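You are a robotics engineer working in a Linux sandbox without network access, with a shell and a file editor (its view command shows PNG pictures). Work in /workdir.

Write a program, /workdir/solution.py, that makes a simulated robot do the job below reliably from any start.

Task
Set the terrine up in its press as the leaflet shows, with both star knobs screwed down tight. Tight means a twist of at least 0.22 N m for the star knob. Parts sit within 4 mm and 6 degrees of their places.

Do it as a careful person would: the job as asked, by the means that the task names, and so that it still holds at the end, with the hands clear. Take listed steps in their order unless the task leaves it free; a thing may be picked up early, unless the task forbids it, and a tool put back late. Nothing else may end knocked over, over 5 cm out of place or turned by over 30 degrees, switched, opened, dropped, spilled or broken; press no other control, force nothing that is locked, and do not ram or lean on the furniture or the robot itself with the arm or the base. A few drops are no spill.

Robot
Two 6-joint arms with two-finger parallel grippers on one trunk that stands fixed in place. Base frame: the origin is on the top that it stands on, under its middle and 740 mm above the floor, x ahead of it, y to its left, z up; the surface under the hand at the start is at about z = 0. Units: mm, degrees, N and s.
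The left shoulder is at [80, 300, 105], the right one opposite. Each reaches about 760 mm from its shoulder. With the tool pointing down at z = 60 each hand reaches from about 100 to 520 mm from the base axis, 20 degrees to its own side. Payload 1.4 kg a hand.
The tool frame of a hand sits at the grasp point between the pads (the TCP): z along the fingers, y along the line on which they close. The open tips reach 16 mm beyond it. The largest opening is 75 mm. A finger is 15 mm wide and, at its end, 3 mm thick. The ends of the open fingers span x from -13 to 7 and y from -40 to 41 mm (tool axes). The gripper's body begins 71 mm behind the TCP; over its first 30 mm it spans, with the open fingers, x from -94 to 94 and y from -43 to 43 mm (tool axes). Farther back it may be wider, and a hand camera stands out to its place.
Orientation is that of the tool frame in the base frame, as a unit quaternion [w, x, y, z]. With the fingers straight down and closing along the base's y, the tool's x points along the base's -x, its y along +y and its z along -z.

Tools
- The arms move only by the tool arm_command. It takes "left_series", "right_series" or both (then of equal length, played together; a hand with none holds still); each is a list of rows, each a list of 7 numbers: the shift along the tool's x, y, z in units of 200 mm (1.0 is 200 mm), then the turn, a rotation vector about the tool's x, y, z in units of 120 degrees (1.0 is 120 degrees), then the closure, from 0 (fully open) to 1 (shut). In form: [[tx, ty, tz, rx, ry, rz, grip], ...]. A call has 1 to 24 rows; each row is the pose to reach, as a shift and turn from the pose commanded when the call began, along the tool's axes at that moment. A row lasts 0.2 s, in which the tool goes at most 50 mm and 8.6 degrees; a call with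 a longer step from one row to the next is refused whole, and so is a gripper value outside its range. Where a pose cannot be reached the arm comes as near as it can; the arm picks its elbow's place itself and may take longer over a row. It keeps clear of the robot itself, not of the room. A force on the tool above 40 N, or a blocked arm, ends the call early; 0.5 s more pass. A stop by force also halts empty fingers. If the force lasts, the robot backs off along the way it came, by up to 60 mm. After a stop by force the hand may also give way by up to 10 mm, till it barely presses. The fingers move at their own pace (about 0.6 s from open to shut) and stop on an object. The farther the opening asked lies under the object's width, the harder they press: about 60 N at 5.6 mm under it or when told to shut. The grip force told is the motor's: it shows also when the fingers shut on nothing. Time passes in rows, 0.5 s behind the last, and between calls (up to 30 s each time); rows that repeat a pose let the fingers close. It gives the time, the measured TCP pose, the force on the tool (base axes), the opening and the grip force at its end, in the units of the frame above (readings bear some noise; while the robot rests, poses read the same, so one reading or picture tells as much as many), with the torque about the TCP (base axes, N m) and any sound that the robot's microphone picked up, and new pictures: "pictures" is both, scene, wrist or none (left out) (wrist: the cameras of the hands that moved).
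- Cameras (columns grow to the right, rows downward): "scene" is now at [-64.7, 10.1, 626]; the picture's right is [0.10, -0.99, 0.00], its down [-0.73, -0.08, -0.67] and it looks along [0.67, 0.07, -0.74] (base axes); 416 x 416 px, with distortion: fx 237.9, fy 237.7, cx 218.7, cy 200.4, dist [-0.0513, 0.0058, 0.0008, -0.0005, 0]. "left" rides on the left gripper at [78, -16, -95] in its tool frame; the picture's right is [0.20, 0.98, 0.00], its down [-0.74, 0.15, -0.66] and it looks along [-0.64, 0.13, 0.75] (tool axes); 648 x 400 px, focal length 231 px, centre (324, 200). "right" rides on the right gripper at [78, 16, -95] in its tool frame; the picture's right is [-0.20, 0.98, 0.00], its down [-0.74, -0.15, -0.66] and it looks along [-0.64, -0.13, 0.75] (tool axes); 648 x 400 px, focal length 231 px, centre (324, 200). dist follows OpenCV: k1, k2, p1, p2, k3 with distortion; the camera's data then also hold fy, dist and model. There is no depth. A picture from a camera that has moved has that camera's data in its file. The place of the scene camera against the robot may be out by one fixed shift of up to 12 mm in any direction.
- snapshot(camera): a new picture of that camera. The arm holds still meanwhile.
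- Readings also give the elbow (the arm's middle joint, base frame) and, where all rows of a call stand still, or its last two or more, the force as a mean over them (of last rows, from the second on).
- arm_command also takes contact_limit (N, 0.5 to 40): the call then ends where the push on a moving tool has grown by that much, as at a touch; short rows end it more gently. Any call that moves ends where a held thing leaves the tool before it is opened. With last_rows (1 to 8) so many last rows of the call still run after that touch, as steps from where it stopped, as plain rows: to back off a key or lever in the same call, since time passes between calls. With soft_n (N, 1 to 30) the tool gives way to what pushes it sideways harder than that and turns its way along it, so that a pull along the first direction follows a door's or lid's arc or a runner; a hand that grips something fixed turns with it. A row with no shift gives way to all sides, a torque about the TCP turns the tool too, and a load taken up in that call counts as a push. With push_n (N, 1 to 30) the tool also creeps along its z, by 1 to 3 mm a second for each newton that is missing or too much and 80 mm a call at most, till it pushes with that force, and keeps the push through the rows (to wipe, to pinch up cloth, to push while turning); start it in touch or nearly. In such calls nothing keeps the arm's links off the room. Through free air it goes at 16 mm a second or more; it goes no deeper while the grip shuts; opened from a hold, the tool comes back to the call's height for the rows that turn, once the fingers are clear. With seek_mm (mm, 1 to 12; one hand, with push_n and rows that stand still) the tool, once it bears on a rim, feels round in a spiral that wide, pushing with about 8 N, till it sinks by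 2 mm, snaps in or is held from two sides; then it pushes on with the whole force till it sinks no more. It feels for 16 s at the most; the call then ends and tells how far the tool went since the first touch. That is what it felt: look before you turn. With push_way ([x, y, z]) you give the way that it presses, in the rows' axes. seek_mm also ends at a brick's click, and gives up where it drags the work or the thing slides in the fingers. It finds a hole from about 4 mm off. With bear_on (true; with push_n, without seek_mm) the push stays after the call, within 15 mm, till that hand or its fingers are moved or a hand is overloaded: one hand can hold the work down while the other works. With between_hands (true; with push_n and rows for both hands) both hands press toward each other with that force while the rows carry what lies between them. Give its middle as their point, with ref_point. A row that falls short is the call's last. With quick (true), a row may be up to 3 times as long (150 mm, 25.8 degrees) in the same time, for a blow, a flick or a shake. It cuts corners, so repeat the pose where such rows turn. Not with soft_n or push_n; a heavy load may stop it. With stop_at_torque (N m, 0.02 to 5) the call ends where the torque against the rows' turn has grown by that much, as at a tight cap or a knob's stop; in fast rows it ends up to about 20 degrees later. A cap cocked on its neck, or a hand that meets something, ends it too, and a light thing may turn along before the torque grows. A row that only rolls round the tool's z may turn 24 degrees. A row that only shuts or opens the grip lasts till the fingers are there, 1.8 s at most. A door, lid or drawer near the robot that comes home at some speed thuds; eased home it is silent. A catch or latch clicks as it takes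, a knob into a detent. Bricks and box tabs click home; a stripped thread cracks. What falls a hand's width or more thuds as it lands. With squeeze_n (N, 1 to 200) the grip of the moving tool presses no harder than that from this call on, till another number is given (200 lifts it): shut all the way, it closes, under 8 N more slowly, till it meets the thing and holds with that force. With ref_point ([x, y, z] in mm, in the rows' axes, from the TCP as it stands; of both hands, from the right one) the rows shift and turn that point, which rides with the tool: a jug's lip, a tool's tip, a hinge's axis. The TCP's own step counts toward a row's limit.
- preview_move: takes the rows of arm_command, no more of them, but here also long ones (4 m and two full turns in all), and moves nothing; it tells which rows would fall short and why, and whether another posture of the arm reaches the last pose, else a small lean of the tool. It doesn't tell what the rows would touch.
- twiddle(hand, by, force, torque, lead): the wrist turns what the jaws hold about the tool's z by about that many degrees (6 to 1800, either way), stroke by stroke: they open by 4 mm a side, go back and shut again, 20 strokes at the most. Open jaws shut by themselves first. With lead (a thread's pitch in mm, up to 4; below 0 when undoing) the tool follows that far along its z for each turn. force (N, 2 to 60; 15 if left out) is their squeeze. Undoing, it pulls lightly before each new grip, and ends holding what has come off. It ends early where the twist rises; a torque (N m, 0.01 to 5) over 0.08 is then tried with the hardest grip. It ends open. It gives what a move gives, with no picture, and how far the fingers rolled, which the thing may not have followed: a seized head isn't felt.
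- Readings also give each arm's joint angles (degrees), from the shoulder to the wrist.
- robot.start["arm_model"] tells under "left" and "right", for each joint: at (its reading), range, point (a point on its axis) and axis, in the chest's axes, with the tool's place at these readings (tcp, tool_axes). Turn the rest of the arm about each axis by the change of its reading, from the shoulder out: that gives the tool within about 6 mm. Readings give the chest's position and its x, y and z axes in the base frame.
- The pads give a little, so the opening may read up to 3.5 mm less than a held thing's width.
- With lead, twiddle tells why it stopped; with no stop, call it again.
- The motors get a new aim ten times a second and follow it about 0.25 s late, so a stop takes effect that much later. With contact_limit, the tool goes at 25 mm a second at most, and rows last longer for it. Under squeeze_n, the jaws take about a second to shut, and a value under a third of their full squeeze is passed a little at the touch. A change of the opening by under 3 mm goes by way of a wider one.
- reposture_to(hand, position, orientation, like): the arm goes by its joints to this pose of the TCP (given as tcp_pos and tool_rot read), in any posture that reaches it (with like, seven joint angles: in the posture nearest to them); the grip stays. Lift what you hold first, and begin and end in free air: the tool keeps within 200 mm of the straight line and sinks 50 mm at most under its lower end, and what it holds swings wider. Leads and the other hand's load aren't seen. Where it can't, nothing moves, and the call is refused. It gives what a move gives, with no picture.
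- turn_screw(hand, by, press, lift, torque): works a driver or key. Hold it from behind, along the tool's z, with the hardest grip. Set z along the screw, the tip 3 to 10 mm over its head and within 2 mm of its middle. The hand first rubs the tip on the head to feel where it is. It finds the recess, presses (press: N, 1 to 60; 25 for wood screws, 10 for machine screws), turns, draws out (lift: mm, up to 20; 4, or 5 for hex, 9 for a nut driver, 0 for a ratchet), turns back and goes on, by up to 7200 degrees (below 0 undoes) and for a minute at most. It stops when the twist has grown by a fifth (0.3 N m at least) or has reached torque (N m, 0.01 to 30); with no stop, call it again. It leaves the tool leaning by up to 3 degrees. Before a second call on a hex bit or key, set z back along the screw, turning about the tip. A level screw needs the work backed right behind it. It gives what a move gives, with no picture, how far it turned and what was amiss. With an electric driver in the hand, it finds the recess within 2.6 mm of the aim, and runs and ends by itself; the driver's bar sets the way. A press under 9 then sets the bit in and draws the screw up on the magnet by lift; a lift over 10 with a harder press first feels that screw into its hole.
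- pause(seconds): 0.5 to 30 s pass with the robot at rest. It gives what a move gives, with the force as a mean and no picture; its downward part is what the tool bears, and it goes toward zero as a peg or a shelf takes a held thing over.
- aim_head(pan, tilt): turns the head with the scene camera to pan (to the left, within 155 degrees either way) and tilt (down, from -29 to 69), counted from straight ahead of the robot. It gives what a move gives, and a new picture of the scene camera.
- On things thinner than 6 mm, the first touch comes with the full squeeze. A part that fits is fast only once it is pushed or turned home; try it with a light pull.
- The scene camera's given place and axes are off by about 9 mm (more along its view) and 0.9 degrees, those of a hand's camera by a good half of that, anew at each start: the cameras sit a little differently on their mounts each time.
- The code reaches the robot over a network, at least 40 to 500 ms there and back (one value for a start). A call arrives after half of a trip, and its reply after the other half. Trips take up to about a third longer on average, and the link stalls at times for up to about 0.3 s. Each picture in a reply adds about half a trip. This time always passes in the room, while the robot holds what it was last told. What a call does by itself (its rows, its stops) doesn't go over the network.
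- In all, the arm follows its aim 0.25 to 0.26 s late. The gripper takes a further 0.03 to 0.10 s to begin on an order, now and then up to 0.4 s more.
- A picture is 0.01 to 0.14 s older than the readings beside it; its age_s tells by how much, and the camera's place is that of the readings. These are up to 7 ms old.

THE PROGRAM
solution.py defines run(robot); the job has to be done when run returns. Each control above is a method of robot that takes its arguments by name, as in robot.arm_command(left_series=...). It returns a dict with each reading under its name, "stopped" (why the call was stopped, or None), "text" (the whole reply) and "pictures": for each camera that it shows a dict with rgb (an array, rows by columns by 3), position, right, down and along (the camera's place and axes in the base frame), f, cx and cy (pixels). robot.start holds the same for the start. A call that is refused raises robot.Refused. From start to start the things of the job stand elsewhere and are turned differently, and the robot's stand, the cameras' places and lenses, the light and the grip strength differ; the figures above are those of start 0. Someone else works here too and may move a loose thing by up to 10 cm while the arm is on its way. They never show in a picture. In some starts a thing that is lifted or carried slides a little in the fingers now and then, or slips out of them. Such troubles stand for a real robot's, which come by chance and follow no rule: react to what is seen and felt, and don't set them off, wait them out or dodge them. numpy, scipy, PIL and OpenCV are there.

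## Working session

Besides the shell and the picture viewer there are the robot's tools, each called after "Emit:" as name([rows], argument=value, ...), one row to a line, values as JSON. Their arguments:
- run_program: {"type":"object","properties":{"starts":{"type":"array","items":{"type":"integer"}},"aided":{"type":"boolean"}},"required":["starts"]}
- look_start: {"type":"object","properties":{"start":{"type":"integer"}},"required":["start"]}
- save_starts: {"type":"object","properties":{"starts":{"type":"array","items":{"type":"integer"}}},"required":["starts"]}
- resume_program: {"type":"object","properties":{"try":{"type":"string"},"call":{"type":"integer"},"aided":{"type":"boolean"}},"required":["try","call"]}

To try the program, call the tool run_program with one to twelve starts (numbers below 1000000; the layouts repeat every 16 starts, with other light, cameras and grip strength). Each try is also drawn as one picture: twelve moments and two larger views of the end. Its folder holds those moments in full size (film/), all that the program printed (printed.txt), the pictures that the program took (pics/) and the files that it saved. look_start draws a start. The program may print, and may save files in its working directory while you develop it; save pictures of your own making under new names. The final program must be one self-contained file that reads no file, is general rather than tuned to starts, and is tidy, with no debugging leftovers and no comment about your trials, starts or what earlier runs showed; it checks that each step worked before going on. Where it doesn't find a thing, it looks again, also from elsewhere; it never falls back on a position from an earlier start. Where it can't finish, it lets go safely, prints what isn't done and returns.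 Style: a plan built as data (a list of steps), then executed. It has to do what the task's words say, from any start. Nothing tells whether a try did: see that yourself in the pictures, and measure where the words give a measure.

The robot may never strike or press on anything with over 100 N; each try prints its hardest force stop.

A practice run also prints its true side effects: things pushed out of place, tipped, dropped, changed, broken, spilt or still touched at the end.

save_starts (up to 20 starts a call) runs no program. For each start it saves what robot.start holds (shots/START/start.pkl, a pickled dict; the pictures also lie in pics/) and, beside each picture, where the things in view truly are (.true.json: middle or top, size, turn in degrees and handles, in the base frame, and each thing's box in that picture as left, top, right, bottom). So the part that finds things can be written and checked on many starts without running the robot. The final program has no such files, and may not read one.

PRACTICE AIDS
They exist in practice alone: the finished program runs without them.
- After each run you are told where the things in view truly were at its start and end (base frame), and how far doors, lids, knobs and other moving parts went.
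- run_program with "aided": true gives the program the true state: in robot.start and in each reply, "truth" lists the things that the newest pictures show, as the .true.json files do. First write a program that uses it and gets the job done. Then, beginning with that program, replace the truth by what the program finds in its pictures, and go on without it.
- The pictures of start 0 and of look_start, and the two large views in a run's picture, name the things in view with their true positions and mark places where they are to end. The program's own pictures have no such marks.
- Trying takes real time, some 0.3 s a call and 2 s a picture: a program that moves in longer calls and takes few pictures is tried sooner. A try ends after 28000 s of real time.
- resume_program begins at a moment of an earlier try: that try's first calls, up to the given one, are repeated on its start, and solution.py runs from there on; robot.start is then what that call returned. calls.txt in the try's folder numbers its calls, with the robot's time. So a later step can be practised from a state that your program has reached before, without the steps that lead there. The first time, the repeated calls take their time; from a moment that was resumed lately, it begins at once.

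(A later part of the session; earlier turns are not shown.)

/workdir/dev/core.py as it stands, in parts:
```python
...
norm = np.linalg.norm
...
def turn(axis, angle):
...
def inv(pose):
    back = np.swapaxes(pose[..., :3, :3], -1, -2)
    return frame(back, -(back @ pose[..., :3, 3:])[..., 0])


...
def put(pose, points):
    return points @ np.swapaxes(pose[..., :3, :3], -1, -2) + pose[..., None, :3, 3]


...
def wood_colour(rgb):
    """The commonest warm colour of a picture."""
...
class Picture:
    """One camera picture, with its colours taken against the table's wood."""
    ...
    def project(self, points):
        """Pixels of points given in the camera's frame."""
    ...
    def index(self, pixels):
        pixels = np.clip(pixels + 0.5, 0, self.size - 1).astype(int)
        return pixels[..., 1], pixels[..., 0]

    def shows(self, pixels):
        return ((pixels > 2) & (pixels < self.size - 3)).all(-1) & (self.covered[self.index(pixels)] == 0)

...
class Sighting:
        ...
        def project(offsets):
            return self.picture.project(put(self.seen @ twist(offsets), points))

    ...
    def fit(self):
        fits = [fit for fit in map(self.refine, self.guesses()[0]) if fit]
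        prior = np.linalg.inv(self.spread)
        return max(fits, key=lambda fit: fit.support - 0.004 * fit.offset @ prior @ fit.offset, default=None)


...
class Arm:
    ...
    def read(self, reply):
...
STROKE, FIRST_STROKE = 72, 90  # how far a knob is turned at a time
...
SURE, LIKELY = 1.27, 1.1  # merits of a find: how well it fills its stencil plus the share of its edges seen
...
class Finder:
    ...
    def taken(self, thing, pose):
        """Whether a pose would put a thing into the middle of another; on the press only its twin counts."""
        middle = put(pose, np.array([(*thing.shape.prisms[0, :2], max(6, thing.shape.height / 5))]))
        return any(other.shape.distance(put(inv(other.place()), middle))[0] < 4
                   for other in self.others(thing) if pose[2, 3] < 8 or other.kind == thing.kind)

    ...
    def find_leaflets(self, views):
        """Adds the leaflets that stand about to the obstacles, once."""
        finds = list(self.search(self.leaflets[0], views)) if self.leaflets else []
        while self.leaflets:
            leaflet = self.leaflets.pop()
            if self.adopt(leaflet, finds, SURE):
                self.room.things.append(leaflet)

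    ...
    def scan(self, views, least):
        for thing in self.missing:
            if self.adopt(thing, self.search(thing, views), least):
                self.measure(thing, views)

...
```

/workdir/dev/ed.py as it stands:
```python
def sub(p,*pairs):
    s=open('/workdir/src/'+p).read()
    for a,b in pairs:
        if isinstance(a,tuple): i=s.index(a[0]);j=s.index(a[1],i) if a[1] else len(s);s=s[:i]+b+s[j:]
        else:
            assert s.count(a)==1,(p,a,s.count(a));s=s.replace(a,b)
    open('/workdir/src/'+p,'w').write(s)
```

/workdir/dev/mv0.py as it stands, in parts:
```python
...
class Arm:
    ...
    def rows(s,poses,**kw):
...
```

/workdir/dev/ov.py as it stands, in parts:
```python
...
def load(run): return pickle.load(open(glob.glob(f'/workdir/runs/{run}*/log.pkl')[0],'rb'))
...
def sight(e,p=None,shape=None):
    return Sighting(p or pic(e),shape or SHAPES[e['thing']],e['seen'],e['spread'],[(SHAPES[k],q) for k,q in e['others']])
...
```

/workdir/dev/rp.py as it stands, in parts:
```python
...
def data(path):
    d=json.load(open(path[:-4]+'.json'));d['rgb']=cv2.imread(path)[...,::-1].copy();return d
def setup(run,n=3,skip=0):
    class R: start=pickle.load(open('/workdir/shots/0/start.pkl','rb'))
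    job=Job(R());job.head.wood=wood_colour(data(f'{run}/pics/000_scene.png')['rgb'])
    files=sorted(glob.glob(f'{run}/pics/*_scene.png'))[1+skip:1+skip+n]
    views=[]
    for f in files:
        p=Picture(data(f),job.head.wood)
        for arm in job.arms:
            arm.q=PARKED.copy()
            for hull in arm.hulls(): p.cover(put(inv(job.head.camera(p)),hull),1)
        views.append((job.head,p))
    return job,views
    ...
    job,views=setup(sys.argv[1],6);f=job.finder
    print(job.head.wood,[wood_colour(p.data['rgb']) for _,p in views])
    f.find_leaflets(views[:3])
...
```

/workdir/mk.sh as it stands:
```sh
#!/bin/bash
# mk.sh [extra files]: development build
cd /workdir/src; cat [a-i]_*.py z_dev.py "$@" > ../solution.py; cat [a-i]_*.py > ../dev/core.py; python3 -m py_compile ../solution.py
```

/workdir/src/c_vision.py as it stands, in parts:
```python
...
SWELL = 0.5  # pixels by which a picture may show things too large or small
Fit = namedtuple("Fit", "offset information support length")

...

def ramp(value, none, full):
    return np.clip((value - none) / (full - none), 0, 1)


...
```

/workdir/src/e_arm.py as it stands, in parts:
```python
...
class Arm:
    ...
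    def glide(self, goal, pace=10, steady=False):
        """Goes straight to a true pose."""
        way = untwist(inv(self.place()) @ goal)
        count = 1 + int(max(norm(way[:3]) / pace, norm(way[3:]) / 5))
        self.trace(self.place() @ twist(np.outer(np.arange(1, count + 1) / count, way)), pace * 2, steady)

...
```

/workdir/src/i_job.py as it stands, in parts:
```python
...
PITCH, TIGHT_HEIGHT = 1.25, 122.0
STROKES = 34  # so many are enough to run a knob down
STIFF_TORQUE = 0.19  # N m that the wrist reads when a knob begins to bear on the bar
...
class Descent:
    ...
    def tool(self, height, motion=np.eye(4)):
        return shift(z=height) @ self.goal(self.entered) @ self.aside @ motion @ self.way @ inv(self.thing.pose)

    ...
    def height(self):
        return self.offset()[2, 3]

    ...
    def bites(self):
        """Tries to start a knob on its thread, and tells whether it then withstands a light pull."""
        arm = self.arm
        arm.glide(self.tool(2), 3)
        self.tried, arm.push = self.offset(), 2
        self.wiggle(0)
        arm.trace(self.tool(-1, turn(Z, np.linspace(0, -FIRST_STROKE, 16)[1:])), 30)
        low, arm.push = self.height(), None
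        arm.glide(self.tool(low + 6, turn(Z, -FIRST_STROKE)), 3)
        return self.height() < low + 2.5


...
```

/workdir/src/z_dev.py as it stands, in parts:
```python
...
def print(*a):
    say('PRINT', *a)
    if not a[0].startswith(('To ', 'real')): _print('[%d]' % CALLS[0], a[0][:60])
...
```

```bash
cd /workdir; grep -n "MAP\b" src/*.py | head; grep -n "wood_colour" src/*.py dev/mock.py dev/smoke.py; grep -n "FIRST_STROKE" src/*.py | head -3; cat > dev/wc.py <<'EOF'
from rp import *
def new(d):
    picture=Picture(d,1)
    points=put(inv(picture.pose),np.mgrid[100:520:5,-380:381:5,0:1].reshape(3,-1).T*1.)
    pixels=picture.project(points)
    table=picture.index(pixels[picture.shows(pixels)&(points[:,2]>30)])
    image = cv2.GaussianBlur(d['rgb'].astype(np.float32), (0, 0), 1) + 4
    red, yellow = np.log(image[..., 0] / image[..., 1]), np.log(image[..., 1] / image[..., 2])
    warm=(red+yellow>0.2)&(red+yellow<1.3)&(image[...,0]>60)
    counts,marks,_=np.histogram2d(red[table],yellow[table],70,[[-0.15,0.9]]*2,weights=warm[table]*1.)
    c=cv2.GaussianBlur(counts,(0,0),1.5)
    i,j=np.unravel_index(c.argmax(),counts.shape)
    m=warm&(abs(red-marks[i])<0.07)&(abs(yellow-marks[j])<0.12)
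    return np.median(image[m],0),marks[i],marks[j],m[table].mean(),len(table[0])
seen=set();rows=[]
for f in sorted(glob.glob('/workdir/runs/*/pics/000_*.png'))+sorted(glob.glob('/workdir/shots/*/pics/000_*.png')):
    key=(f.split('/')[3].split('start')[-1],f.split('_')[-1])
    if key in seen: continue
    seen.add(key);d=data(f);o=wood_colour(d['rgb']);n,r,y,share,cnt=new(d)
    rows.append((key,o,n,r,y,share,cnt))
print(len(rows))
for cam in ('scene.png','left.png','right.png'):
    R=[r for r in rows if r[0][1]==cam];A=np.array([(r[3],r[4],r[3]+r[4],r[5],r[6],r[2][0]) for r in R])
    print(cam,len(R),'min',A.min(0),'max',A.max(0))
for r in rows:
    if abs(np.log(r[1]/r[2])).max()>0.025: print(r[0],r[1].round(),r[2].round(),'%.2f %.2f %.2f'%r[3:6])
EOF
./py dev/wc.py | cut -c1-220 | head -60
```

```text
src/f_room.py:7:MAP = np.stack(np.meshgrid(np.arange(-60, 800, CELL), np.arange(-800, 800, CELL), 0, indexing="ij"), -1)[:, :, 0]
src/f_room.py:18:        self.things, self.clutter = things, np.full(MAP.shape[:2], 200.0)
src/f_room.py:26:        cells = np.clip(((points - MAP[0, 0])[..., :2] / CELL).round().astype(int), 0, np.array(MAP.shape[:2]) - 1)
src/h_survey.py:61:    points = put(inv(camera), MAP + (0, 0, height))
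src/h_survey.py:76:        spot = shift(*MAP[i, j]) @ turn(Z, yaws[scores[:, i, j].argmax()])
src/c_vision.py:14:def wood_colour(rgb):
src/e_arm.py:19:        self.wood = wood_colour(robot.start["pictures"]["scene"]["rgb"])
src/e_arm.py:38:        self.wood = wood_colour(robot.start["pictures"][name]["rgb"])
src/g_planner.py:23:STROKE, FIRST_STROKE = 72, 90  # how far a knob is turned at a time
src/g_planner.py:106:        tools = [pose @ turn(Z, -angle) @ ways @ holds[:, None] for angle in range(0, 1 + screwed * FIRST_STROKE, 45)]
src/i_job.py:95:        arm.trace(self.tool(-1, turn(Z, np.linspace(0, -FIRST_STROKE, 16)[1:])), 30)
342
scene.png 114 min [    0.06     0.23     0.33     0.57 12852.     121.73] max [    0.27     0.51     0.75     0.78 12852.     223.49]
left.png 114 min [   0.06    0.14    0.21    0.22 2502.    120.13] max [   0.29    0.49    0.73    0.99 2769.    252.77]
right.png 114 min [   0.08    0.12    0.21    0.26 1255.     97.03] max [   0.26    0.45    0.71    0.83 2809.    213.44]
('0', 'left.png') [165. 125.  85.] [162. 122.  82.] 0.29 0.42 0.62
('0', 'scene.png') [155. 120.  79.] [153. 118.  77.] 0.26 0.45 0.66
('6', 'right.png') [150. 130. 101.] [167. 147. 119.] 0.11 0.20 0.68
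('6', 'scene.png') [174. 150. 119.] [183. 159. 128.] 0.14 0.23 0.73
('9', 'right.png') [154. 136. 103.] [169. 151. 118.] 0.09 0.23 0.67
('9', 'scene.png') [193. 168. 130.] [198. 174. 136.] 0.14 0.26 0.68
('7', 'right.png') [198. 162. 118.] [193. 157. 115.] 0.20 0.30 0.62
('8', 'scene.png') [157. 140. 104.] [159. 142. 106.] 0.11 0.29 0.74
('14', 'scene.png') [136. 109.  72.] [122.  95.  58.] 0.24 0.51 0.57
('19', 'scene.png') [175. 145. 101.] [172. 142.  97.] 0.18 0.39 0.72
('21', 'left.png') [158. 139. 108.] [171. 152. 121.] 0.12 0.24 0.67
('21', 'scene.png') [146. 123.  91.] [143. 120.  88.] 0.18 0.32 0.72
('23', 'left.png') [169. 149. 115.] [185. 163. 127.] 0.12 0.27 0.47
('24', 'left.png') [216. 175. 126.] [167. 152. 129.] 0.09 0.15 0.31
('33', 'right.png') [188. 143.  95.] [207. 180. 150.] 0.14 0.18 0.49
('34', 'scene.png') [171. 154. 118.] [179. 162. 127.] 0.09 0.24 0.71
('35', 'left.png') [169. 136.  98.] [131. 118. 103.] 0.09 0.14 0.26
('35', 'scene.png') [124. 116.  85.] [135. 127.  98.] 0.06 0.27 0.73
('39', 'left.png') [186. 152. 107.] [130. 120. 101.] 0.08 0.15 0.23
('44', 'left.png') [203. 152. 102.] [167. 140. 115.] 0.18 0.21 0.30
('46', 'scene.png') [151. 135. 103.] [160. 144. 112.] 0.11 0.26 0.67
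('50', 'left.png') [176. 140.  98.] [172. 137.  95.] 0.24 0.41 0.50
('52', 'left.png') [174. 150. 118.] [179. 155. 123.] 0.15 0.26 0.64
('54', 'left.png') [144. 133.  99.] [190. 181. 145.] 0.06 0.27 0.57
('55', 'left.png') [183. 150. 109.] [137. 127. 110.] 0.08 0.14 0.22
('56', 'left.png') [201. 167. 123.] [196. 163. 121.] 0.20 0.33 0.56
('60', 'left.png') [170. 139.  95.] [132. 122. 101.] 0.08 0.21 0.30
('60', 'scene.png') [148. 119.  78.] [146. 116.  75.] 0.23 0.45 0.65
('64', 'right.png') [172. 138.  98.] [169. 135.  95.] 0.21 0.33 0.75
('65', 'right.png') [182. 144. 100.] [189. 169. 145.] 0.11 0.15 0.41
('66', 'left.png') [172. 148. 118.] [181. 157. 128.] 0.15 0.23 0.58
('66', 'right.png') [132. 112.  89.] [134. 114.  92.] 0.15 0.20 0.76
('67', 'left.png') [164. 134.  96.] [120. 111.  95.] 0.08 0.15 0.26
('69', 'scene.png') [166. 136.  94.] [162. 132.  89.] 0.21 0.41 0.67
('70', 'left.png') [257. 212. 155.] [253. 207. 151.] 0.20 0.35 0.57
('71', 'left.png') [186. 164. 130.] [209. 184. 147.] 0.12 0.23 0.46
('71', 'right.png') [166. 144. 112.] [168. 147. 116.] 0.12 0.21 0.57
('72', 'left.png') [209. 173. 122.] [152. 140. 118.] 0.08 0.17 0.30
('73', 'scene.png') [171. 134.  88.] [166. 129.  82.] 0.26 0.48 0.64
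('76', 'left.png') [189. 165. 130.] [195. 171. 135.] 0.14 0.24 0.59
('78', 'left.png') [242. 187. 133.] [233. 180. 127.] 0.26 0.35 0.46
('79', 'scene.png') [183. 162. 125.] [189. 169. 132.] 0.11 0.24 0.72
('80', 'scene.png') [186. 164. 127.] [190. 168. 131.] 0.12 0.24 0.77
('193', 'right.png') [200. 164. 112.] [198. 182. 152.] 0.08 0.17 0.43
('197', 'scene.png') [152. 134.  95.] [145. 128.  88.] 0.12 0.38 0.69
('198', 'left.png') [169. 153. 117.] [192. 174. 138.] 0.11 0.27 0.57
('199', 'left.png') [166. 137.  95.] [126. 117.  97.] 0.08 0.18 0.22
('201', 'scene.png') [187. 162. 120.] [181. 156. 114.] 0.15 0.33 0.66
('103', 'left.png') [184. 148. 104.] [143. 129. 109.] 0.11 0.15 0.23
('106', 'left.png') [200. 174. 136.] [207. 181. 144.] 0.14 0.24 0.52
('106', 'scene.png') [161. 139. 108.] [163. 141. 111.] 0.14 0.24 0.70
('107', 'left.png') [158. 125.  80.] [151. 119.  74.] 0.24 0.49 0.73
('96', 'right.png') [140. 119.  84.] [137. 117.  82.] 0.15 0.33 0.72
('97', 'right.png') [190. 152. 106.] [166. 148. 124.] 0.09 0.14 0.40
('99', 'left.png') [191. 157. 106.] [157. 146. 120.] 0.08 0.21 0.28
('108', 'left.png') [210. 183. 147.] [241. 211. 174.] 0.14 0.21 0.60
```

```bash
cd /workdir; python3 - <<'EOF'
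s=open('dev/wc.py').read()
s=s.replace("warm=(red+yellow>0.2)&(red+yellow<1.3)&(image[...,0]>60)","warm=(red+yellow>0.15)&(red<0.45)&(yellow<0.75)&(image[...,0]>70)")
s=s.replace("weights=warm[table]*1.","weights=(warm*np.exp(K*(red+yellow)))[table]")
s=s.replace("def new(d):","K=float(sys.argv[1])\ndef new(d):")
s=s.replace("if abs(np.log(r[1]/r[2])).max()>0.025","if np.ptp(np.log(r[1]/r[2]))>0.025 or abs(np.log(r[1]/r[2])).max()>0.1")
open('dev/wc.py','w').write(s)
EOF
./py dev/wc.py 6 | cut -c1-220 | head -70
```

```text
342
scene.png 114 min [    0.06     0.23     0.35     0.58 12852.     117.74] max [    0.29     0.56     0.81     0.78 12852.     224.1 ]
left.png 114 min [   0.06    0.21    0.35    0.06 2502.    106.98] max [   0.32    0.68    0.99    0.98 2769.    252.4 ]
right.png 114 min [   0.11    0.2     0.32    0.37 1255.     97.89] max [   0.27    0.54    0.81    0.84 2809.    214.42]
('0', 'left.png') [165. 125.  85.] [155. 116.  77.] 0.30 0.47 0.65
('0', 'right.png') [156. 121.  78.] [140. 106.  63.] 0.27 0.54 0.52
('0', 'scene.png') [155. 120.  79.] [150. 115.  74.] 0.27 0.48 0.68
('6', 'right.png') [150. 130. 101.] [166. 146. 118.] 0.12 0.20 0.69
('9', 'right.png') [154. 136. 103.] [167. 150. 117.] 0.11 0.24 0.68
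('14', 'left.png') [184. 146.  99.] [173. 136.  89.] 0.26 0.49 0.49
('14', 'scene.png') [136. 109.  72.] [118.  91.  54.] 0.26 0.56 0.58
('19', 'scene.png') [175. 145. 101.] [171. 141.  97.] 0.20 0.41 0.73
('21', 'left.png') [158. 139. 108.] [170. 151. 120.] 0.14 0.29 0.72
('34', 'scene.png') [171. 154. 118.] [178. 162. 127.] 0.09 0.26 0.72
('35', 'scene.png') [124. 116.  85.] [135. 127.  98.] 0.06 0.29 0.75
('39', 'left.png') [186. 152. 107.] [107.  81.  43.] 0.29 0.68 0.08
('46', 'scene.png') [151. 135. 103.] [160. 144. 112.] 0.11 0.27 0.67
('50', 'left.png') [176. 140.  98.] [158. 124.  83.] 0.26 0.47 0.49
('54', 'left.png') [144. 133.  99.] [191. 182. 146.] 0.06 0.29 0.58
('60', 'left.png') [170. 139.  95.] [116.  90.  51.] 0.27 0.63 0.16
('60', 'scene.png') [148. 119.  78.] [142. 113.  72.] 0.23 0.48 0.67
('66', 'left.png') [172. 148. 118.] [181. 157. 128.] 0.15 0.24 0.58
('67', 'left.png') [164. 134.  96.] [141. 115.  79.] 0.23 0.45 0.53
('67', 'scene.png') [136. 112.  80.] [131. 107.  75.] 0.21 0.39 0.72
('69', 'left.png') [138. 117.  85.] [125. 105.  73.] 0.20 0.44 0.60
('69', 'scene.png') [166. 136.  94.] [160. 130.  87.] 0.21 0.42 0.68
('71', 'left.png') [186. 164. 130.] [208. 183. 147.] 0.14 0.24 0.47
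('73', 'left.png') [195. 154. 102.] [184. 144.  94.] 0.26 0.49 0.59
('73', 'scene.png') [171. 134.  88.] [163. 126.  80.] 0.26 0.49 0.65
('197', 'left.png') [167. 139.  98.] [130. 106.  68.] 0.21 0.49 0.41
('197', 'scene.png') [152. 134.  95.] [144. 126.  86.] 0.14 0.41 0.69
('198', 'left.png') [169. 153. 117.] [192. 174. 138.] 0.11 0.27 0.56
('103', 'left.png') [184. 148. 104.] [107.  79.  43.] 0.32 0.68 0.06
('107', 'left.png') [158. 125.  80.] [145. 113.  69.] 0.26 0.54 0.73
('99', 'left.png') [191. 157. 106.] [166. 135.  87.] 0.23 0.51 0.48
('108', 'left.png') [210. 183. 147.] [241. 211. 174.] 0.14 0.21 0.61
('108', 'right.png') [144. 125.  98.] [160. 141. 114.] 0.12 0.20 0.76
('110', 'scene.png') [142. 121.  86.] [133. 112.  76.] 0.18 0.42 0.61
('111', 'scene.png') [110.  92.  76.] [160. 123.  81.] 0.26 0.42 0.70
('116', 'left.png') [166. 138.  97.] [149. 122.  82.] 0.21 0.45 0.58
('117', 'left.png') [184. 160. 127.] [200. 175. 140.] 0.14 0.24 0.70
('119', 'left.png') [167. 136.  96.] [134. 108.  72.] 0.24 0.48 0.36
```

```bash
cd /workdir; python3 - <<'EOF'
s=open('dev/wc.py').read()
s=s.replace("warm=(red+yellow>0.15)&(red<0.45)&(yellow<0.75)&(image[...,0]>70)","warm=(red<0.45)&(image[...,0]>70);warm&=red+yellow>np.percentile((red+yellow)[table][warm[table]],K)-float(sys.argv[2])")
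s=s.replace("weights=(warm*np.exp(K*(red+yellow)))[table]","weights=warm[table]*1.")
open('dev/wc.py','w').write(s)
EOF
./py dev/wc.py 80 0.2 | cut -c1-220 | head -70
```

```text
342
scene.png 114 min [    0.06     0.23     0.33     0.54 12852.     119.49] max [    0.27     0.51     0.75     0.78 12852.     224.49]
left.png 114 min [   0.06    0.21    0.33    0.27 2502.    130.38] max [   0.3     0.49    0.73    0.98 2769.    254.89]
right.png 114 min [   0.09    0.2     0.3     0.36 1255.     98.05] max [   0.26    0.45    0.71    0.83 2809.    216.1 ]
('0', 'left.png') [165. 125.  85.] [153. 113.  74.] 0.29 0.42 0.54
('0', 'right.png') [156. 121.  78.] [149. 115.  72.] 0.26 0.44 0.48
('0', 'scene.png') [155. 120.  79.] [150. 115.  73.] 0.26 0.45 0.63
('6', 'right.png') [150. 130. 101.] [166. 146. 118.] 0.11 0.20 0.68
('9', 'right.png') [154. 136. 103.] [169. 151. 118.] 0.09 0.23 0.67
('14', 'left.png') [184. 146.  99.] [175. 138.  91.] 0.23 0.41 0.39
('14', 'scene.png') [136. 109.  72.] [119.  93.  55.] 0.24 0.51 0.54
('19', 'scene.png') [175. 145. 101.] [171. 141.  96.] 0.18 0.39 0.70
('21', 'left.png') [158. 139. 108.] [170. 151. 120.] 0.12 0.24 0.67
('34', 'scene.png') [171. 154. 118.] [178. 162. 127.] 0.09 0.24 0.72
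('35', 'scene.png') [124. 116.  85.] [135. 128.  98.] 0.06 0.27 0.74
('39', 'left.png') [186. 152. 107.] [161. 131.  90.] 0.21 0.38 0.27
('46', 'scene.png') [151. 135. 103.] [160. 144. 112.] 0.11 0.26 0.66
('50', 'left.png') [176. 140.  98.] [154. 120.  80.] 0.24 0.41 0.41
('50', 'scene.png') [175. 133.  90.] [171. 129.  85.] 0.27 0.41 0.64
('54', 'left.png') [144. 133.  99.] [192. 183. 147.] 0.06 0.27 0.58
('60', 'scene.png') [148. 119.  78.] [143. 114.  73.] 0.23 0.45 0.64
('69', 'scene.png') [166. 136.  94.] [158. 128.  86.] 0.21 0.41 0.66
('71', 'left.png') [186. 164. 130.] [210. 185. 147.] 0.12 0.23 0.46
('73', 'scene.png') [171. 134.  88.] [163. 127.  80.] 0.26 0.48 0.63
('194', 'left.png') [185. 157. 116.] [169. 141. 102.] 0.18 0.33 0.48
('197', 'left.png') [167. 139.  98.] [150. 124.  86.] 0.18 0.36 0.38
('197', 'scene.png') [152. 134.  95.] [145. 127.  87.] 0.12 0.38 0.67
('198', 'left.png') [169. 153. 117.] [192. 174. 138.] 0.11 0.27 0.56
('107', 'left.png') [158. 125.  80.] [147. 115.  70.] 0.24 0.49 0.69
('107', 'scene.png') [141. 112.  71.] [137. 109.  67.] 0.23 0.48 0.61
('108', 'left.png') [210. 183. 147.] [241. 211. 174.] 0.14 0.21 0.60
('108', 'right.png') [144. 125.  98.] [160. 141. 114.] 0.12 0.20 0.76
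('110', 'scene.png') [142. 121.  86.] [132. 111.  75.] 0.17 0.39 0.56
('111', 'scene.png') [110.  92.  76.] [161. 124.  82.] 0.26 0.41 0.69
('116', 'left.png') [166. 138.  97.] [155. 128.  87.] 0.20 0.41 0.60
('117', 'left.png') [184. 160. 127.] [200. 175. 141.] 0.14 0.23 0.70
```

```bash
cd /workdir; cat > dev/e30.py <<'EOF'
from ed import sub
s=open('/workdir/src/c_vision.py').read()
old=s[s.index('def wood_colour(rgb):'):s.index('def ramp(')]
sub('c_vision.py',(old,'''def wood_colour(data):
    """The commonest of the warmer colours with which a picture shows the table before the robot."""
    picture, image = Picture(data, 1), cv2.GaussianBlur(data["rgb"].astype(np.float32), (0, 0), 1) + 4
    points = put(inv(picture.pose), TABLE)
    pixels = picture.project(points)
    table = picture.index(pixels[picture.shows(pixels) & (points[:, 2] > 30)])
    hues, lit = np.log(image[..., :2] / image[..., 1:]), image[..., 0] > 70
    samples = hues[table][lit[table] & (hues[table][:, 0] < 0.45)]
    warm = samples[samples.sum(1) > np.percentile(samples.sum(1), 80) - 0.2]
    counts, marks, _ = np.histogram2d(*warm.T, 70, [[-0.15, 0.9]] * 2)
    commonest = marks[list(np.unravel_index(cv2.GaussianBlur(counts, (0, 0), 1.5).argmax(), counts.shape))]
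    return np.median(image[lit & (abs(hues - commonest) < (0.07, 0.12)).all(-1)], 0)


'''),
('''Fit = namedtuple("Fit"''','''TABLE = np.mgrid[100:520:5, -380:381:5, :1].reshape(3, -1).T.astype(float)
Fit = namedtuple("Fit"'''))
sub('e_arm.py',('wood_colour(robot.start["pictures"]["scene"]["rgb"])','wood_colour(robot.start["pictures"]["scene"])'),
('wood_colour(robot.start["pictures"][name]["rgb"])','wood_colour(robot.start["pictures"][name])'))
sub('i_job.py',('''        arm.glide(self.tool(low + 6, turn(Z, -FIRST_STROKE)), 3)
        return self.height() < low + 2.5
''','''        for pull, give in PULLS:
            arm.glide(self.tool(low + pull, turn(Z, -FIRST_STROKE)), 3)
            if self.height() < low + give:
                return True
        return False
'''),('''STROKES = 34''','''PULLS = ((6, 0.8), (9, 3))  # how far the hand aims above a knob that should have bitten, and how far it may rise
STROKES = 34'''))
EOF
./py dev/e30.py; ./mk.sh; cat > dev/wc2.py <<'EOF'
from rp import *
def oldw(rgb):
    image = cv2.GaussianBlur(rgb.astype(np.float32), (0, 0), 1) + 4
    red, yellow = np.log(image[..., 0] / image[..., 1]), np.log(image[..., 1] / image[..., 2])
    warm = (red + yellow > 0.33) & (red + yellow < 1.2) & (image[..., 0] > 70) & (red > 0) & (yellow > 0)
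    counts, marks, _ = np.histogram2d(red[warm], yellow[warm], 60, [[0, 0.9], [0, 0.9]])
    i, j = np.unravel_index(cv2.GaussianBlur(counts, (0, 0), 1.5).argmax(), counts.shape)
    return np.median(image[warm & (abs(red - marks[i]) < 0.07) & (abs(yellow - marks[j]) < 0.12)], 0)
if __name__=='__main__':
  seen=set()
  for f in sorted(glob.glob('/workdir/runs/*/pics/000_*.png'))+sorted(glob.glob('/workdir/shots/*/pics/000_*.png')):
    key=(f.split('/')[3].split('start')[-1],f.split('_')[-1])
    if key in seen: continue
    seen.add(key);d=data(f);o=oldw(d['rgb']);n=wood_colour(d)
    if np.ptp(np.log(o/n))>0.025 or abs(np.log(o/n)).max()>0.1: print(key,o.round(),n.round(),'cool %.3f'%(np.log(n/o)@(-1,0,1)))
EOF
sed -i "s#wood_colour(data(f'{run}/pics/000_scene.png')\['rgb'\])#wood_colour(data(f'{run}/pics/000_scene.png'))#; s#wood_colour(p.data\['rgb'\])#wood_colour(p.data)#" dev/rp.py; ./py dev/wc2.py | cut -c1-200; ./py dev/rp.py runs/027_start111 | cut -c1-250
```

```text
('6', 'right.png') [150. 130. 101.] [165. 145. 118.] cool 0.055
('9', 'right.png') [154. 136. 103.] [168. 151. 118.] cool 0.048
('14', 'scene.png') [136. 109.  72.] [122.  95.  58.] cool -0.112
('21', 'left.png') [158. 139. 108.] [171. 152. 121.] cool 0.029
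('23', 'left.png') [169. 149. 115.] [185. 163. 127.] cool 0.009
('34', 'scene.png') [171. 154. 118.] [178. 162. 127.] cool 0.029
('35', 'scene.png') [124. 116.  85.] [135. 127.  98.] cool 0.057
('46', 'scene.png') [151. 135. 103.] [160. 144. 112.] cool 0.027
('54', 'left.png') [144. 133.  99.] [192. 183. 147.] cool 0.105
('66', 'left.png') [172. 148. 118.] [181. 157. 128.] cool 0.031
('69', 'scene.png') [166. 136.  94.] [162. 132.  89.] cool -0.030
('71', 'left.png') [186. 164. 130.] [209. 184. 147.] cool 0.011
('73', 'scene.png') [171. 134.  88.] [166. 129.  83.] cool -0.033
('197', 'scene.png') [152. 134.  95.] [146. 128.  88.] cool -0.027
('198', 'left.png') [169. 153. 117.] [192. 174. 138.] cool 0.040
('107', 'left.png') [158. 125.  80.] [151. 119.  74.] cool -0.032
('108', 'left.png') [210. 183. 147.] [241. 211. 174.] cool 0.026
('108', 'right.png') [144. 125.  98.] [159. 140. 113.] cool 0.041
('110', 'scene.png') [142. 121.  86.] [138. 116.  81.] cool -0.028
('111', 'scene.png') [110.  92.  76.] [161. 124.  82.] cool -0.314
('116', 'left.png') [166. 138.  97.] [157. 130.  89.] cool -0.031
('117', 'left.png') [184. 160. 127.] [200. 175. 141.] cool 0.022
[160.61 123.7   81.51] [array([157.92, 121.41,  79.86], dtype=float32), array([149.3 , 114.12,  73.38], dtype=float32), array([154.41, 118.4 ,  77.11], dtype=float32), array([148.45, 113.58,  73.  ], dtype=float32), array([150.71, 115.19,  74.2 ], dt
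leaflet [ 611.63 -161.87   -1.13] -88.9208103077158
leaflet [545.95 853.     4.24] -89.9421400106467
[(0.91, array([ 396., -148.]), -90), (0.67, array([ 712., -800.]), -90), (0.59, array([416., 156.]), -90), (0.48, array([648., 712.]), -120), (0.45, array([720.,  16.]), -170)]
    [(1.58, array([ 393., -146.]), -89), (1.1, array([ 708., -807.]), -87), (0.9, array([424., 159.]), -85)]
[(0.89, array([ 392., -152.]), -90), (0.58, array([412., 164.]), -85), (0.55, array([660., 720.]), -125), (0.52, array([424., 116.]), -70), (0.45, array([584., 688.]), 5)]
    [(1.6, array([ 388., -150.]), -89), (0.96, array([412., 158.]), -85), (0.88, array([427., 107.]), -81)]
[(0.9, array([ 400., -144.]), -90), (0.63, array([ 724., -800.]), -90), (0.59, array([420., 164.]), -85), (0.5, array([ 796., -740.]), 180), (0.46, array([ 736., -352.]), 170)]
    [(1.61, array([ 399., -144.]), -89), (1.06, array([ 719., -809.]), -84), (0.99, array([424., 162.]), -85), (0.81, array([ 792., -737.]), 178)]
[(0.91, array([ 396., -148.]), -90), (0.68, array([ 716., -792.]), -90), (0.59, array([420., 160.]), -90), (0.54, array([-60., 600.]), -90), (0.46, array([ 796., -740.]), 180)]
    [(1.57, array([ 394., -146.]), -89), (1.14, array([ 710., -810.]), -86), (0.93, array([414., 164.]), -94), (0.75, array([-56., 595.]), -88), (0.77, array([ 782., -736.]), 178)]
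[(0.62, array([672., 728.]), -125), (0.57, array([408., 152.]), -85), (0.53, array([ 388., -152.]), -90), (0.51, array([420., 112.]), -75), (0.51, array([-60., 588.]), -90)]
    [(0.9, array([420., 149.]), -85), (1.28, array([ 386., -153.]), -89), (0.87, array([422., 116.]), -85), (0.76, array([-56., 586.]), -88)]
[(0.91, array([ 408., -148.]), -90), (0.52, array([ 728., -800.]), -90), (0.51, array([432., 176.]), -90), (0.5, array([ 780., -736.]), 175), (0.49, array([ 796., -800.]), -125)]
    [(1.64, array([ 405., -146.]), -89), (0.94, array([ 730., -813.]), -83), (1.01, array([440., 181.]), -85), (0.89, array([ 782., -738.]), 177), (0.8, array([ 792., -802.]), -126)]
[0.88 1.   1.24] [1.41 1.66 2.19] [0.88 0.86 0.8 ] [1.43 1.7  2.35]
```

```bash
cd /workdir; cat > dev/wc3.py <<'EOF'
from wc2 import *
import rp
def merits(run,old):
    job,views=setup(run,3)
    if old:
        w=oldw(data(f'{run}/pics/000_scene.png')['rgb']);new=[]
        for e,p in views:
            q=Picture(p.data,w);q.covered=p.covered;new.append((e,q))
        views=new
    f=job.finder;out=[];a=f.adopt
    def adopt(thing,finds,least):
        finds=list(finds);free=sorted([x for x in finds if not f.taken(thing,x.pose)],key=lambda x:-x.merit);ok=a(thing,finds,least)
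        if thing.kind!='leaflet':
            m=[x.merit for x in free if norm(x.pose[:3,3]-free[0].pose[:3,3])>45 and thing.kind not in('block','knob')]
            out.append('%s %.2f/%.2f'%(thing.kind[:2],free[0].merit if free else 0,max(m,default=0)))
        return ok
    f.adopt=adopt;f.find_leaflets(views);f.scan(views,SURE);return ' '.join(out)+' L%d'%sum(t.kind=='leaflet' for t in job.room.things)
for s in sys.argv[1:]:
    run=sorted(glob.glob(f'/workdir/runs/*_start{s}'))[-1]
    for old in (1,0): print(s,'old' if old else 'new',merits(run,old),flush=True)
EOF
(./py dev/wc3.py 14 35 111 > v/w1.txt 2>&1 &) ; cat > dev/wc4.py <<'EOF'
from wc2 import *
for s,h in ((54,'left'),(71,'left'),(198,'left'),(66,'left')):
    run=sorted(glob.glob(f'/workdir/runs/*_start{s}'))[-1]
    try: L=pickle.load(open(run+'/log.pkl','rb'))
    except Exception as x: print(s,x);continue
    n=wood_colour(data(f'{run}/pics/000_{h}.png'));R={}
    for e in [e for e in L if e['kind']=='obs' and e['h']==h and e['ok'] and not e['riders']][::2]:
        a=sight(e).fit();b=sight(dict(e,wood=n)).fit()
        if a and b: R.setdefault(e['thing'],[]).append((a.support,b.support,norm((a.offset-b.offset)[:3])))
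    print(s,{k:np.mean(v,0).round(2).tolist() for k,v in R.items()},flush=True)
EOF
./py dev/wc4.py | cut -c1-300; sleep 20; cat v/w1.txt
```

```text
54 {'press': [0.54, 0.52, 0.06], 'tray': [0.71, 0.68, 0.03]}
14 old pr 1.73/0.95 tr 1.69/1.13 mo 1.73/0.86 pl 1.62/0.00 bl 1.68/0.00 bl 1.67/0.00 ba 1.78/1.20 kn 1.72/0.00 kn 1.72/0.00 L2
14 new pr 1.75/0.98 tr 1.71/0.00 mo 1.77/0.90 pl 1.63/1.09 bl 1.75/0.00 bl 1.73/0.00 ba 1.84/1.23 kn 1.73/0.00 kn 1.71/0.00 L2
35 old pr 1.63/1.03 tr 1.62/0.00 mo 1.66/0.76 pl 1.56/1.08 bl 1.77/0.00 bl 1.68/0.00 ba 1.81/1.57 kn 1.68/0.00 kn 1.67/0.00 L2
Traceback (most recent call last):
  File "/workdir/dev/wc4.py", line 7, in <module>
    for e in [e for e in L if e['kind']=='obs' and e['h']==h and e['ok'] and not e['riders']][::2]:
                                                                                 ~^^^^^^^^^^
KeyError: 'riders'
```

```bash
cd /workdir; cat src/g_planner.py; sed -n 1,111p src/f_room.py
```

```text
# ---------------------------------------------------------------- choosing how to take a part

# A grip: the point (x, y) between the pads, the height of the finger tips, the direction of the tool,
# the width of what is gripped, the opening to come with, and how much less it is liked than the best one.
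Grip = namedtuple("Grip", "x y height yaw width opening cost")
# A part: its weight in N, how far it may lean when carried, how many turns leave it the same, its grips,
# how far the tool may be tilted, how far the fingers may be rolled against its sides when they take it,
# and the share of its edges that a good view from near shows.
Part = namedtuple("Part", "weight lean turns grips tilt rolls match")
PARTS = {
    "tray": Part(1.0, 15, 2, [Grip(x, s * 41.25, 5.5, 0, 2.5, 28, abs(x) / 4) for s in ENDS for x in (0, -20, 20)],
                 48, (0, -5, 5), 0.57),
    "mould": Part(4.6, 10, 2, [Grip(x, 0, 28, 0, 56, 75, abs(x) / 2) for x in (0, -12, 12, -24, 24)],
                  48, (0, -6, 6, -12, 12, -18, 18, -24, 24, -30, 30), 0.62),
    "plate": Part(0.8, 20, 2, [Grip(x, 0, 14, 0, 14, 44, abs(x) / 3) for x in (0, -7, 7)]
                  + [Grip(0, 0, 20, 90, 36, 52, 10)], 48, (0, -6, 6, -12, 12), 0.53),
    "block": Part(0.2, 15, 24, [Grip(x, 0, 14, 0, 25, 56, 2 * abs(x)) for x in (0, -5, 5)], 78, (0,), 0.68),
    "bar": Part(2.4, 12, 2, [Grip(0, 0, 1, 0, 28, 46, 0)], 36, (0, -4, 4, -8, 8, -12, 12), 0.6),
    "knob": Part(0.2, 15, 5, [Grip(2, 0, 7, yaw, 40, 68, 0) for yaw in (90, 270)], 42, (0,), 0.5),
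}
STROKE, FIRST_STROKE = 72, 90  # how far a knob is turned at a time
ROLLED = (0, 15, 49, 90, 100, 180)  # the tilts at which a round part is let go: it comes to rest without a fall
TILT_COST = 0.6  # of each degree that is then left to turn it upright
Grasps = namedtuple("Grasps", "grips reaches holds costs")
Choice = namedtuple("Choice", "cost arm grip reach hold")
NO_CHOICE = Choice(np.inf, None, None, None, None)


def turns(count):
    return turn(Z, np.arange(count) * 360 / count)


def backed(tool, far):
    """The tool drawn back along its fingers and up."""
    return shift(z=0.45 * far) @ tool @ shift(z=-0.65 * far)


def grasps(kind):
    """For each way to take a part: its grip, the tool's pose on it before and after lifting, and a cost."""
    part, found = PARTS[kind], []
    for grip, roll, tilt in product(part.grips, part.rolls, range(-part.tilt, part.tilt + 1, 6)):
        hold = turn(Z, grip.yaw) @ turn(Y, -tilt) @ DOWN
        pad = put(hold, np.array([(-3.0, 0, 4)]))[0]
        hold[:3, 3] = grip.x - pad[0], grip.y - pad[1], grip.height - put(hold, FINGER_TIP)[:, 2].min()
        pivot = shift(grip.x, grip.y, grip.height + 4) @ turn(Z, grip.yaw)
        reach = pivot @ turn(X, roll) @ inv(pivot) @ hold
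        reach[2, 3] += max(0, 1 + grip.opening / 2 * abs(np.sin(np.radians(roll))) - grip.height)
        balls = hand_balls(1, grip.opening)
        if (SHAPES[kind].distance(put(reach, balls[:, :3])) - balls[:, 3]).min() > FINE:
            flat_view = max(0, 1 - (hold @ lens(1))[2, 3] / 90)
            found.append((grip, reach, hold, grip.cost + (tilt / 17) ** 2 + 1.8 * abs(roll) + 25 * flat_view))
    grips, *rest = zip(*found)
    return Grasps(grips, *map(np.array, rest))


class Planner:
    """Picks arms, grasps and places to stand."""

    def __init__(self, room, arms):
        self.room, self.arms, self.whim = room, arms, 0.0
        self.grasps = {kind: grasps(kind) for kind in PARTS}

    def viewpoints(self, arm, centre, count):
        """Postures, far apart, from which the hand's camera sees a point above the fingers."""
        draw = RANDOM.uniform((-180, -55, -30, -0.4, -0.55, 220), (180, 20, 30, 0.4, -0.3, 360), (4000, 6)).T
        tools = turn(Z, draw[0]) @ turn(Y, draw[1]) @ turn(X, draw[2]) @ DOWN
        rays = np.c_[draw[3], draw[4], np.ones(4000)]
        rays *= (draw[5] / norm(rays, axis=1))[:, None]
        tools[:, :3, 3] = centre - put(tools @ arm.lens(), rays[:, None])[:, 0]
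        q = arm.solve(tools)
        q = q[(leeway(q) > 6) & (tools[:, 2, 3] > 110) & (abs(q[:, 0]) < 100) & (q[:, 1] > -35)][:300]
        q = q[self.room.gaps(arm, q, WIDEST) >= 40] if len(q) else q
        if not len(q):
            return []
        chosen = [q[norm(q - arm.q, axis=1).argmin()]]
        while len(chosen) < count:
            apart = np.min([norm((q - other) * (1, 1.5, 1.5, 1.5, 1.5, 0.4), axis=1) for other in chosen], 0)
            chosen.append(q[np.argsort(apart)[int(0.9 * len(q))]])
        return chosen

    def best_ways(self, arm, thing, ways, stages, openings, slack=0):
        """For each grasp: its least cost and the turn of the part that gives it.

        Each stage of the move holds tool poses, by grasp and turn, and their give.
        """
        poses, give = zip(*stages)
        tools, openings = np.stack(poses, 2), np.array(openings)
        cost = np.empty(tools.shape[:2])
        for opening in set(openings):
            some = openings == opening
            cost[some] = self.room.rate(arm, tools[some], opening, [thing], give, slack)
        cost += RANDOM.uniform(0, self.whim, cost.shape)
        return cost.min(1), ways[cost.argmin(1)]

    def taking(self, arm, thing, grips, reaches):
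        ways = turns(thing.part.turns)
        tools = thing.place() @ ways @ reaches[:, None]
        stages = [(tools, 0), (shift(z=25) @ tools, 7), (backed(tools, 65), 18)]
        return self.best_ways(arm, thing, ways, stages, [grip.opening for grip in grips])

    def giving(self, arm, thing, pose, entry, grips, holds, slack=0):
        screwed = thing.kind == "knob" and entry > 0
        ways = turns(40 if screwed else thing.part.turns)
        tools = [pose @ turn(Z, -angle) @ ways @ holds[:, None] for angle in range(0, 1 + screwed * FIRST_STROKE, 45)]
        stages = [(tool, 0) for tool in tools] + [(backed(tools[-1], 40), 18)]
        stages.append((shift(z=entry + 14) @ tools[0], 12 if thing.kind == "bar" else 5))
        return self.best_ways(arm, thing, ways, stages, [min(grip.width + 14, WIDEST) for grip in grips], slack)

    def choose(self, thing, goal, entry):
        """The best way to carry a thing to a goal in one go."""
        (grips, reaches, holds, costs), best = self.grasps[thing.kind], NO_CHOICE
        for arm in self.arms:
            taking, ways = self.taking(arm, thing, grips, reaches)
            able = np.flatnonzero(np.isfinite(taking))
            if len(able):
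                total = (costs + taking)[able] + 3 * arm.parked
                total += self.giving(arm, thing, goal, entry, [grips[i] for i in able], holds[able])[0]
                i = able[total.argmin()]
                if total.min() < best.cost:
                    best = Choice(total.min(), arm, grips[i], ways[i] @ reaches[i], ways[i] @ holds[i])
        return best

    def turning(self, knob):
        """The best way to work a knob that is on its stud."""
        (grips, reaches, _, costs), ways, best = self.grasps[knob.kind], turns(knob.part.turns), NO_CHOICE
        tools = [knob.place() @ turn(Z, -share * STROKE) @ ways @ reaches[:, None] for share in (0, 0.5, 1)]
        stages = [(tool, 0) for tool in tools] + [(backed(tools[0], 40), 18)]
        for arm in self.arms:
            cost, way = self.best_ways(arm, knob, ways, stages, [56] * len(grips))
            cost += costs + 8 * arm.parked
            i = cost.argmin()
            if cost[i] < best.cost:
                best = Choice(cost[i], arm, grips[i], way[i] @ reaches[i], None)
        return best

    def rolling(self, knob):
        """The best way to take a fallen knob: across its star, and from as near its top as the table allows."""
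        spins, tilts = np.array(list(product(range(0, 72, 9), range(-180, 180, 6)))).T
        holds = shift(z=15) @ turn(Z, spins) @ turn(Y, tilts) @ DOWN @ shift(1, 0, -10)
        grip, best = knob.part.grips[0], NO_CHOICE
        for arm in self.arms:
            cost, ways = self.taking(arm, knob, [grip] * len(holds), holds)
            cost += TILT_COST * abs(tilts) + 40 * abs((knob.place() @ ways @ holds)[:, 2, 1]) + 3 * arm.parked
            i = cost.argmin()
            if cost[i] < best.cost:
                best = Choice(cost[i], arm, grip, ways[i] @ holds[i], ways[i] @ holds[i])
        return best

    def free_spots(self, thing):
        """Poses on the table at which a thing would stand clear of everything else."""
        x, y, yaw = np.meshgrid(np.arange(150, 500, 30), np.arange(-480, 500, 30), np.arange(0, 360, 15))
        spots = shift(x.ravel(), y.ravel()) @ turn(Z, yaw.ravel())
        balls = thing.shape.balls()
        points = put(spots, balls[:, :3])
        gaps = np.min([self.room.clearance(arm, points, balls[:, 3], [thing], table=False) for arm in self.arms], 0)
        return RANDOM.permutation(spots[gaps > 18])[:500]

    def spot_costs(self, arm, thing, spots, grips, holds, costs):
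        """For each spot: the least cost of having the thing there in one of the best of these grasps."""
        total = np.full(len(spots), np.inf)
        for i in np.argsort(costs)[:10]:
            if np.isfinite(costs[i]):
                tools = spots[:, None] @ turns(min(thing.part.turns, 8)) @ holds[i]
                stages = np.stack([tools, backed(tools, 65)], 2)
                cost = self.room.rate(arm, stages, grips[i].opening, [thing], (0, 18))
                total = np.minimum(total, costs[i] + cost.min(1))
        return total + norm(spots[:, :2, 3] - thing.place()[:2, 3], axis=1) / 200

    def relay(self, thing, goal, entry):
        """A spot on the table to which one grasp takes a thing, and from which another takes it to its goal."""
        (grips, reaches, holds, costs), spots = self.grasps[thing.kind], self.free_spots(thing)
        there = onward = np.full(len(spots), np.inf)
        for arm in self.arms:
            taking = costs + self.taking(arm, thing, grips, reaches)[0]
            giving = costs + self.giving(arm, thing, goal, entry, grips, holds)[0]
            there = np.minimum(there, self.spot_costs(arm, thing, spots, grips, holds, taking))
            onward = np.minimum(onward, self.spot_costs(arm, thing, spots, grips, holds, giving))
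        return min(zip(there + onward, spots), key=lambda pair: pair[0], default=(np.inf, None))

    def resting_place(self, arm):
        """A pose on the table for what an arm holds, as nearly upright as the grasp allows."""
        thing, hold = arm.load, inv(arm.load.pose)
        spots = self.free_spots(thing)
        if thing.part.turns > 2:
            level = turn(Z, -np.degrees(np.arctan2(-hold[1, 2], -hold[0, 2])))
            spots = np.vstack([spots @ thing.shape.lying(-tilt) @ level for tilt in ROLLED])
        costs = self.spot_costs(arm, thing, shift(z=arm.overhang()) @ spots, [arm.grasp.grip], [hold], [0])
        if not np.isfinite(costs).any():
            raise Trouble(f"there is no room to put the {thing.kind} down")
        return spots[(costs + TILT_COST * tilt_of(spots)).argmin()]


# ---------------------------------------------------------------- keeping clear

FREE = 45.0  # a clearance that is as good as any
CELL = 4.0
MAP = np.stack(np.meshgrid(np.arange(-60, 800, CELL), np.arange(-800, 800, CELL), 0, indexing="ij"), -1)[:, :, 0]
CLUTTER_HEIGHT = 100.0  # how tall unknown things are taken to be
POLE = Shape([prism(48, 48, 48, 0, 25), prism(30, 30, 30, 0, 560)], [(circle(1), 0, DARK, FAR)])
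ARM_FOOT = Shape([prism(38, 100, 10, 0, 6), prism(50, 50, 50, 0, 150)], [(circle(1), 0, DARK, FAR)])
ARM_POST = Shape([prism(75, 75, 75, 0, 460)], [(circle(1), 0, DARK, FAR)])


class Room:
    """The obstacles, and ways between them."""

    def __init__(self, things):
        self.things, self.clutter = things, np.full(MAP.shape[:2], 200.0)

    def note_clutter(self, taken):
        """Takes in on which cells of the map something unknown stands."""
        self.clutter = CELL * (ndimage.distance_transform_edt(~taken) - ndimage.distance_transform_edt(taken))

    def clutter_gaps(self, points, radii):
        """The gaps to the unknown things.  Their height is a guess, so they are shunned but never bar the way."""
        cells = np.clip(((points - MAP[0, 0])[..., :2] / CELL).round().astype(int), 0, np.array(MAP.shape[:2]) - 1)
        beside = self.clutter[cells[..., 0], cells[..., 1]] + points[..., 2] / 6
        gaps = np.maximum(beside, points[..., 2] - CLUTTER_HEIGHT) - radii
        return np.maximum(gaps, np.clip(6.5 + gaps / 15, 3.5, 7))

    def clearance(self, arm, points, radii, skip=(), table=True):
        """The least gap between a set of balls and the room, for each set."""
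        flat = points.reshape(-1, 3)
        gaps = np.minimum(flat[:, 2] if table else np.inf, np.full(len(flat), 200.0))
        solids = [(thing.shape, thing.place()) for thing in self.things
                  if (thing.found or thing.kind == "press") and not thing.held and thing not in skip]
        solids += [(POLE, np.eye(4)), (ARM_FOOT, shift(60, 300 * arm.side)), (ARM_POST, shift(50, -310 * arm.side))]
        for shape, pose in solids:
            local = put(inv(pose), flat)
            near = (abs(local - (0, 0, shape.height / 2)) < np.r_[shape.half, shape.height / 2] + 80).all(1)
            gaps[near] = np.minimum(gaps[near], shape.distance(local[near]))
        gaps = np.minimum(gaps.reshape(points.shape[:-1]) - radii, self.clutter_gaps(points, radii))
        return np.minimum(gaps.min(-1), FREE)

    def gaps(self, arm, q, opening, load=None, skip=()):
        return self.clearance(arm, *arm.balls(q, opening, load), skip)

    def rate(self, arm, tools, opening, skip, give, slack=0):
        """The cost of each row of tool poses: infinite out of reach or in collision, high close to either.

        give tells for each pose of a row by how much it may ask for more than the wrist's limit.
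        Postures at which the arm has once fallen short are shunned.
        """
        q = arm.solve(tools)
        room = np.minimum(leeway(q - np.outer(give, np.eye(6)[3])), foot_leeway(q)).min(-1) + slack
        cost, able = np.full(room.shape, np.inf), room > 2.5
        if able.any():
            gap = self.gaps(arm, q[able], opening, skip=skip).min(-1) + slack
            cost[able] = np.where(gap > 3, 60 / np.maximum(gap, 3) + 40 / room[able], np.inf)
        for barred in arm.barred:
            cost += 30 * (abs(q - barred).max(-1) < 15).any(-1)
        return cost + 0.5 * np.maximum(q[..., 3].max(-1) - HIGHEST[3], 0)

    def leg_costs(self, arm, starts, goals, floor):
        """The cost of going straight, by the joints, from each start to its goal."""
        starts, goals = np.broadcast_arrays(starts, goals)
        sweep = (abs(goals - starts) * (8, 8, 6, 4, 3, 2.5)).max(-1)
        q = np.linspace(starts, goals, 3 + int(sweep.max() / 18))
        points, radii = arm.balls(q, max(arm.width, arm.opening), arm.load)
        gaps = self.clearance(arm, points, radii)
        pain = 1 + 25 * (1 - gaps / FREE) ** 3
        if arm.load:
            pain += np.minimum(tilt_of(arm.tool(q) @ arm.load.pose) / arm.load.part.lean, 4) ** 2
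        steps = norm(np.diff(points, axis=0), axis=-1).max(-1)
        cost = ((pain[1:] + pain[:-1]) / 2 * steps).sum(0)
        return np.where((gaps.min(0) < floor) | (leeway(q[1:-1]).min(0) < -2), np.inf, cost)

    def way_points(self, arm, q, spread, floor):
        """Postures above or inward of q that can be reached straight from it, with the cost of that."""
        count = 30
        raised = shift(*(RANDOM.normal(size=(2, count)) * 25 * spread), RANDOM.uniform(15, 130, count)) @ arm.tool(q)
        bends = RANDOM.uniform((-8, -35, -20, -22, -8, -15), (8, 3, 20, 8, 8, 15), (count, 6)) * spread
        bends[:, 3] -= bends[:, 1] + bends[:, 2]
        posts = np.vstack([arm.solve(raised), q + bends, np.r_[q[0], READY[1:5], q[5]]])
        posts = np.vstack([q, posts[leeway(posts) > 1]])
        costs = self.leg_costs(arm, q, posts, floor)
        merit = costs + 25 * (FREE - self.gaps(arm, posts, max(arm.width, arm.opening), arm.load))
        merit -= 2 * np.minimum(arm.tool(posts)[:, 2, 3], 230) * RANDOM.uniform(0, 3, len(posts))
        best = np.r_[0, 1 + np.argsort(merit[1:])[:6]]
        return posts[best], costs[best]

    def travel(self, arm, goal):
        """Takes the arm to the joint angles of the goal, slowly where it is close to something."""
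        opening, corners = max(arm.width, arm.opening), None
        floor = min(6, self.gaps(arm, np.array([arm.q, goal]), opening, arm.load).min() - 1.5)
        for spread in (1, 1, 1.5, 1.5, 2, 2, 2.5, 2.5):
            (outs, out_costs), (ins, in_costs) = (self.way_points(arm, q, spread, floor) for q in (arm.q, goal))
            costs = out_costs[:, None] + self.leg_costs(arm, outs[:, None], ins, floor) + in_costs
            if np.isfinite(costs.min()):
                i, j = np.unravel_index(costs.argmin(), costs.shape)
                corners = [arm.q, outs[i], ins[j], goal]
                break
        if corners is None:
            raise Trouble(f"no free way for the {arm.name} arm")
        fine = np.vstack([np.linspace(a, b, 2 + int(abs(b - a).max() * 3)) for a, b in zip(corners, corners[1:])])
        points, radii = arm.balls(fine, opening, arm.load)
        gaps = ndimage.minimum_filter1d(self.clearance(arm, points, radii), 15)
        pace = np.clip(gaps * 0.9, 8, 30 if arm.load else 40)
        rows = np.r_[0, np.cumsum(norm(np.diff(points, axis=0), axis=-1).max(-1) / pace[1:])]
        marks = np.searchsorted(rows, np.linspace(0, rows[-1], 2 + int(rows[-1]))[1:-1])
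        arm.follow(np.vstack([fine[marks], goal]), 44)
```

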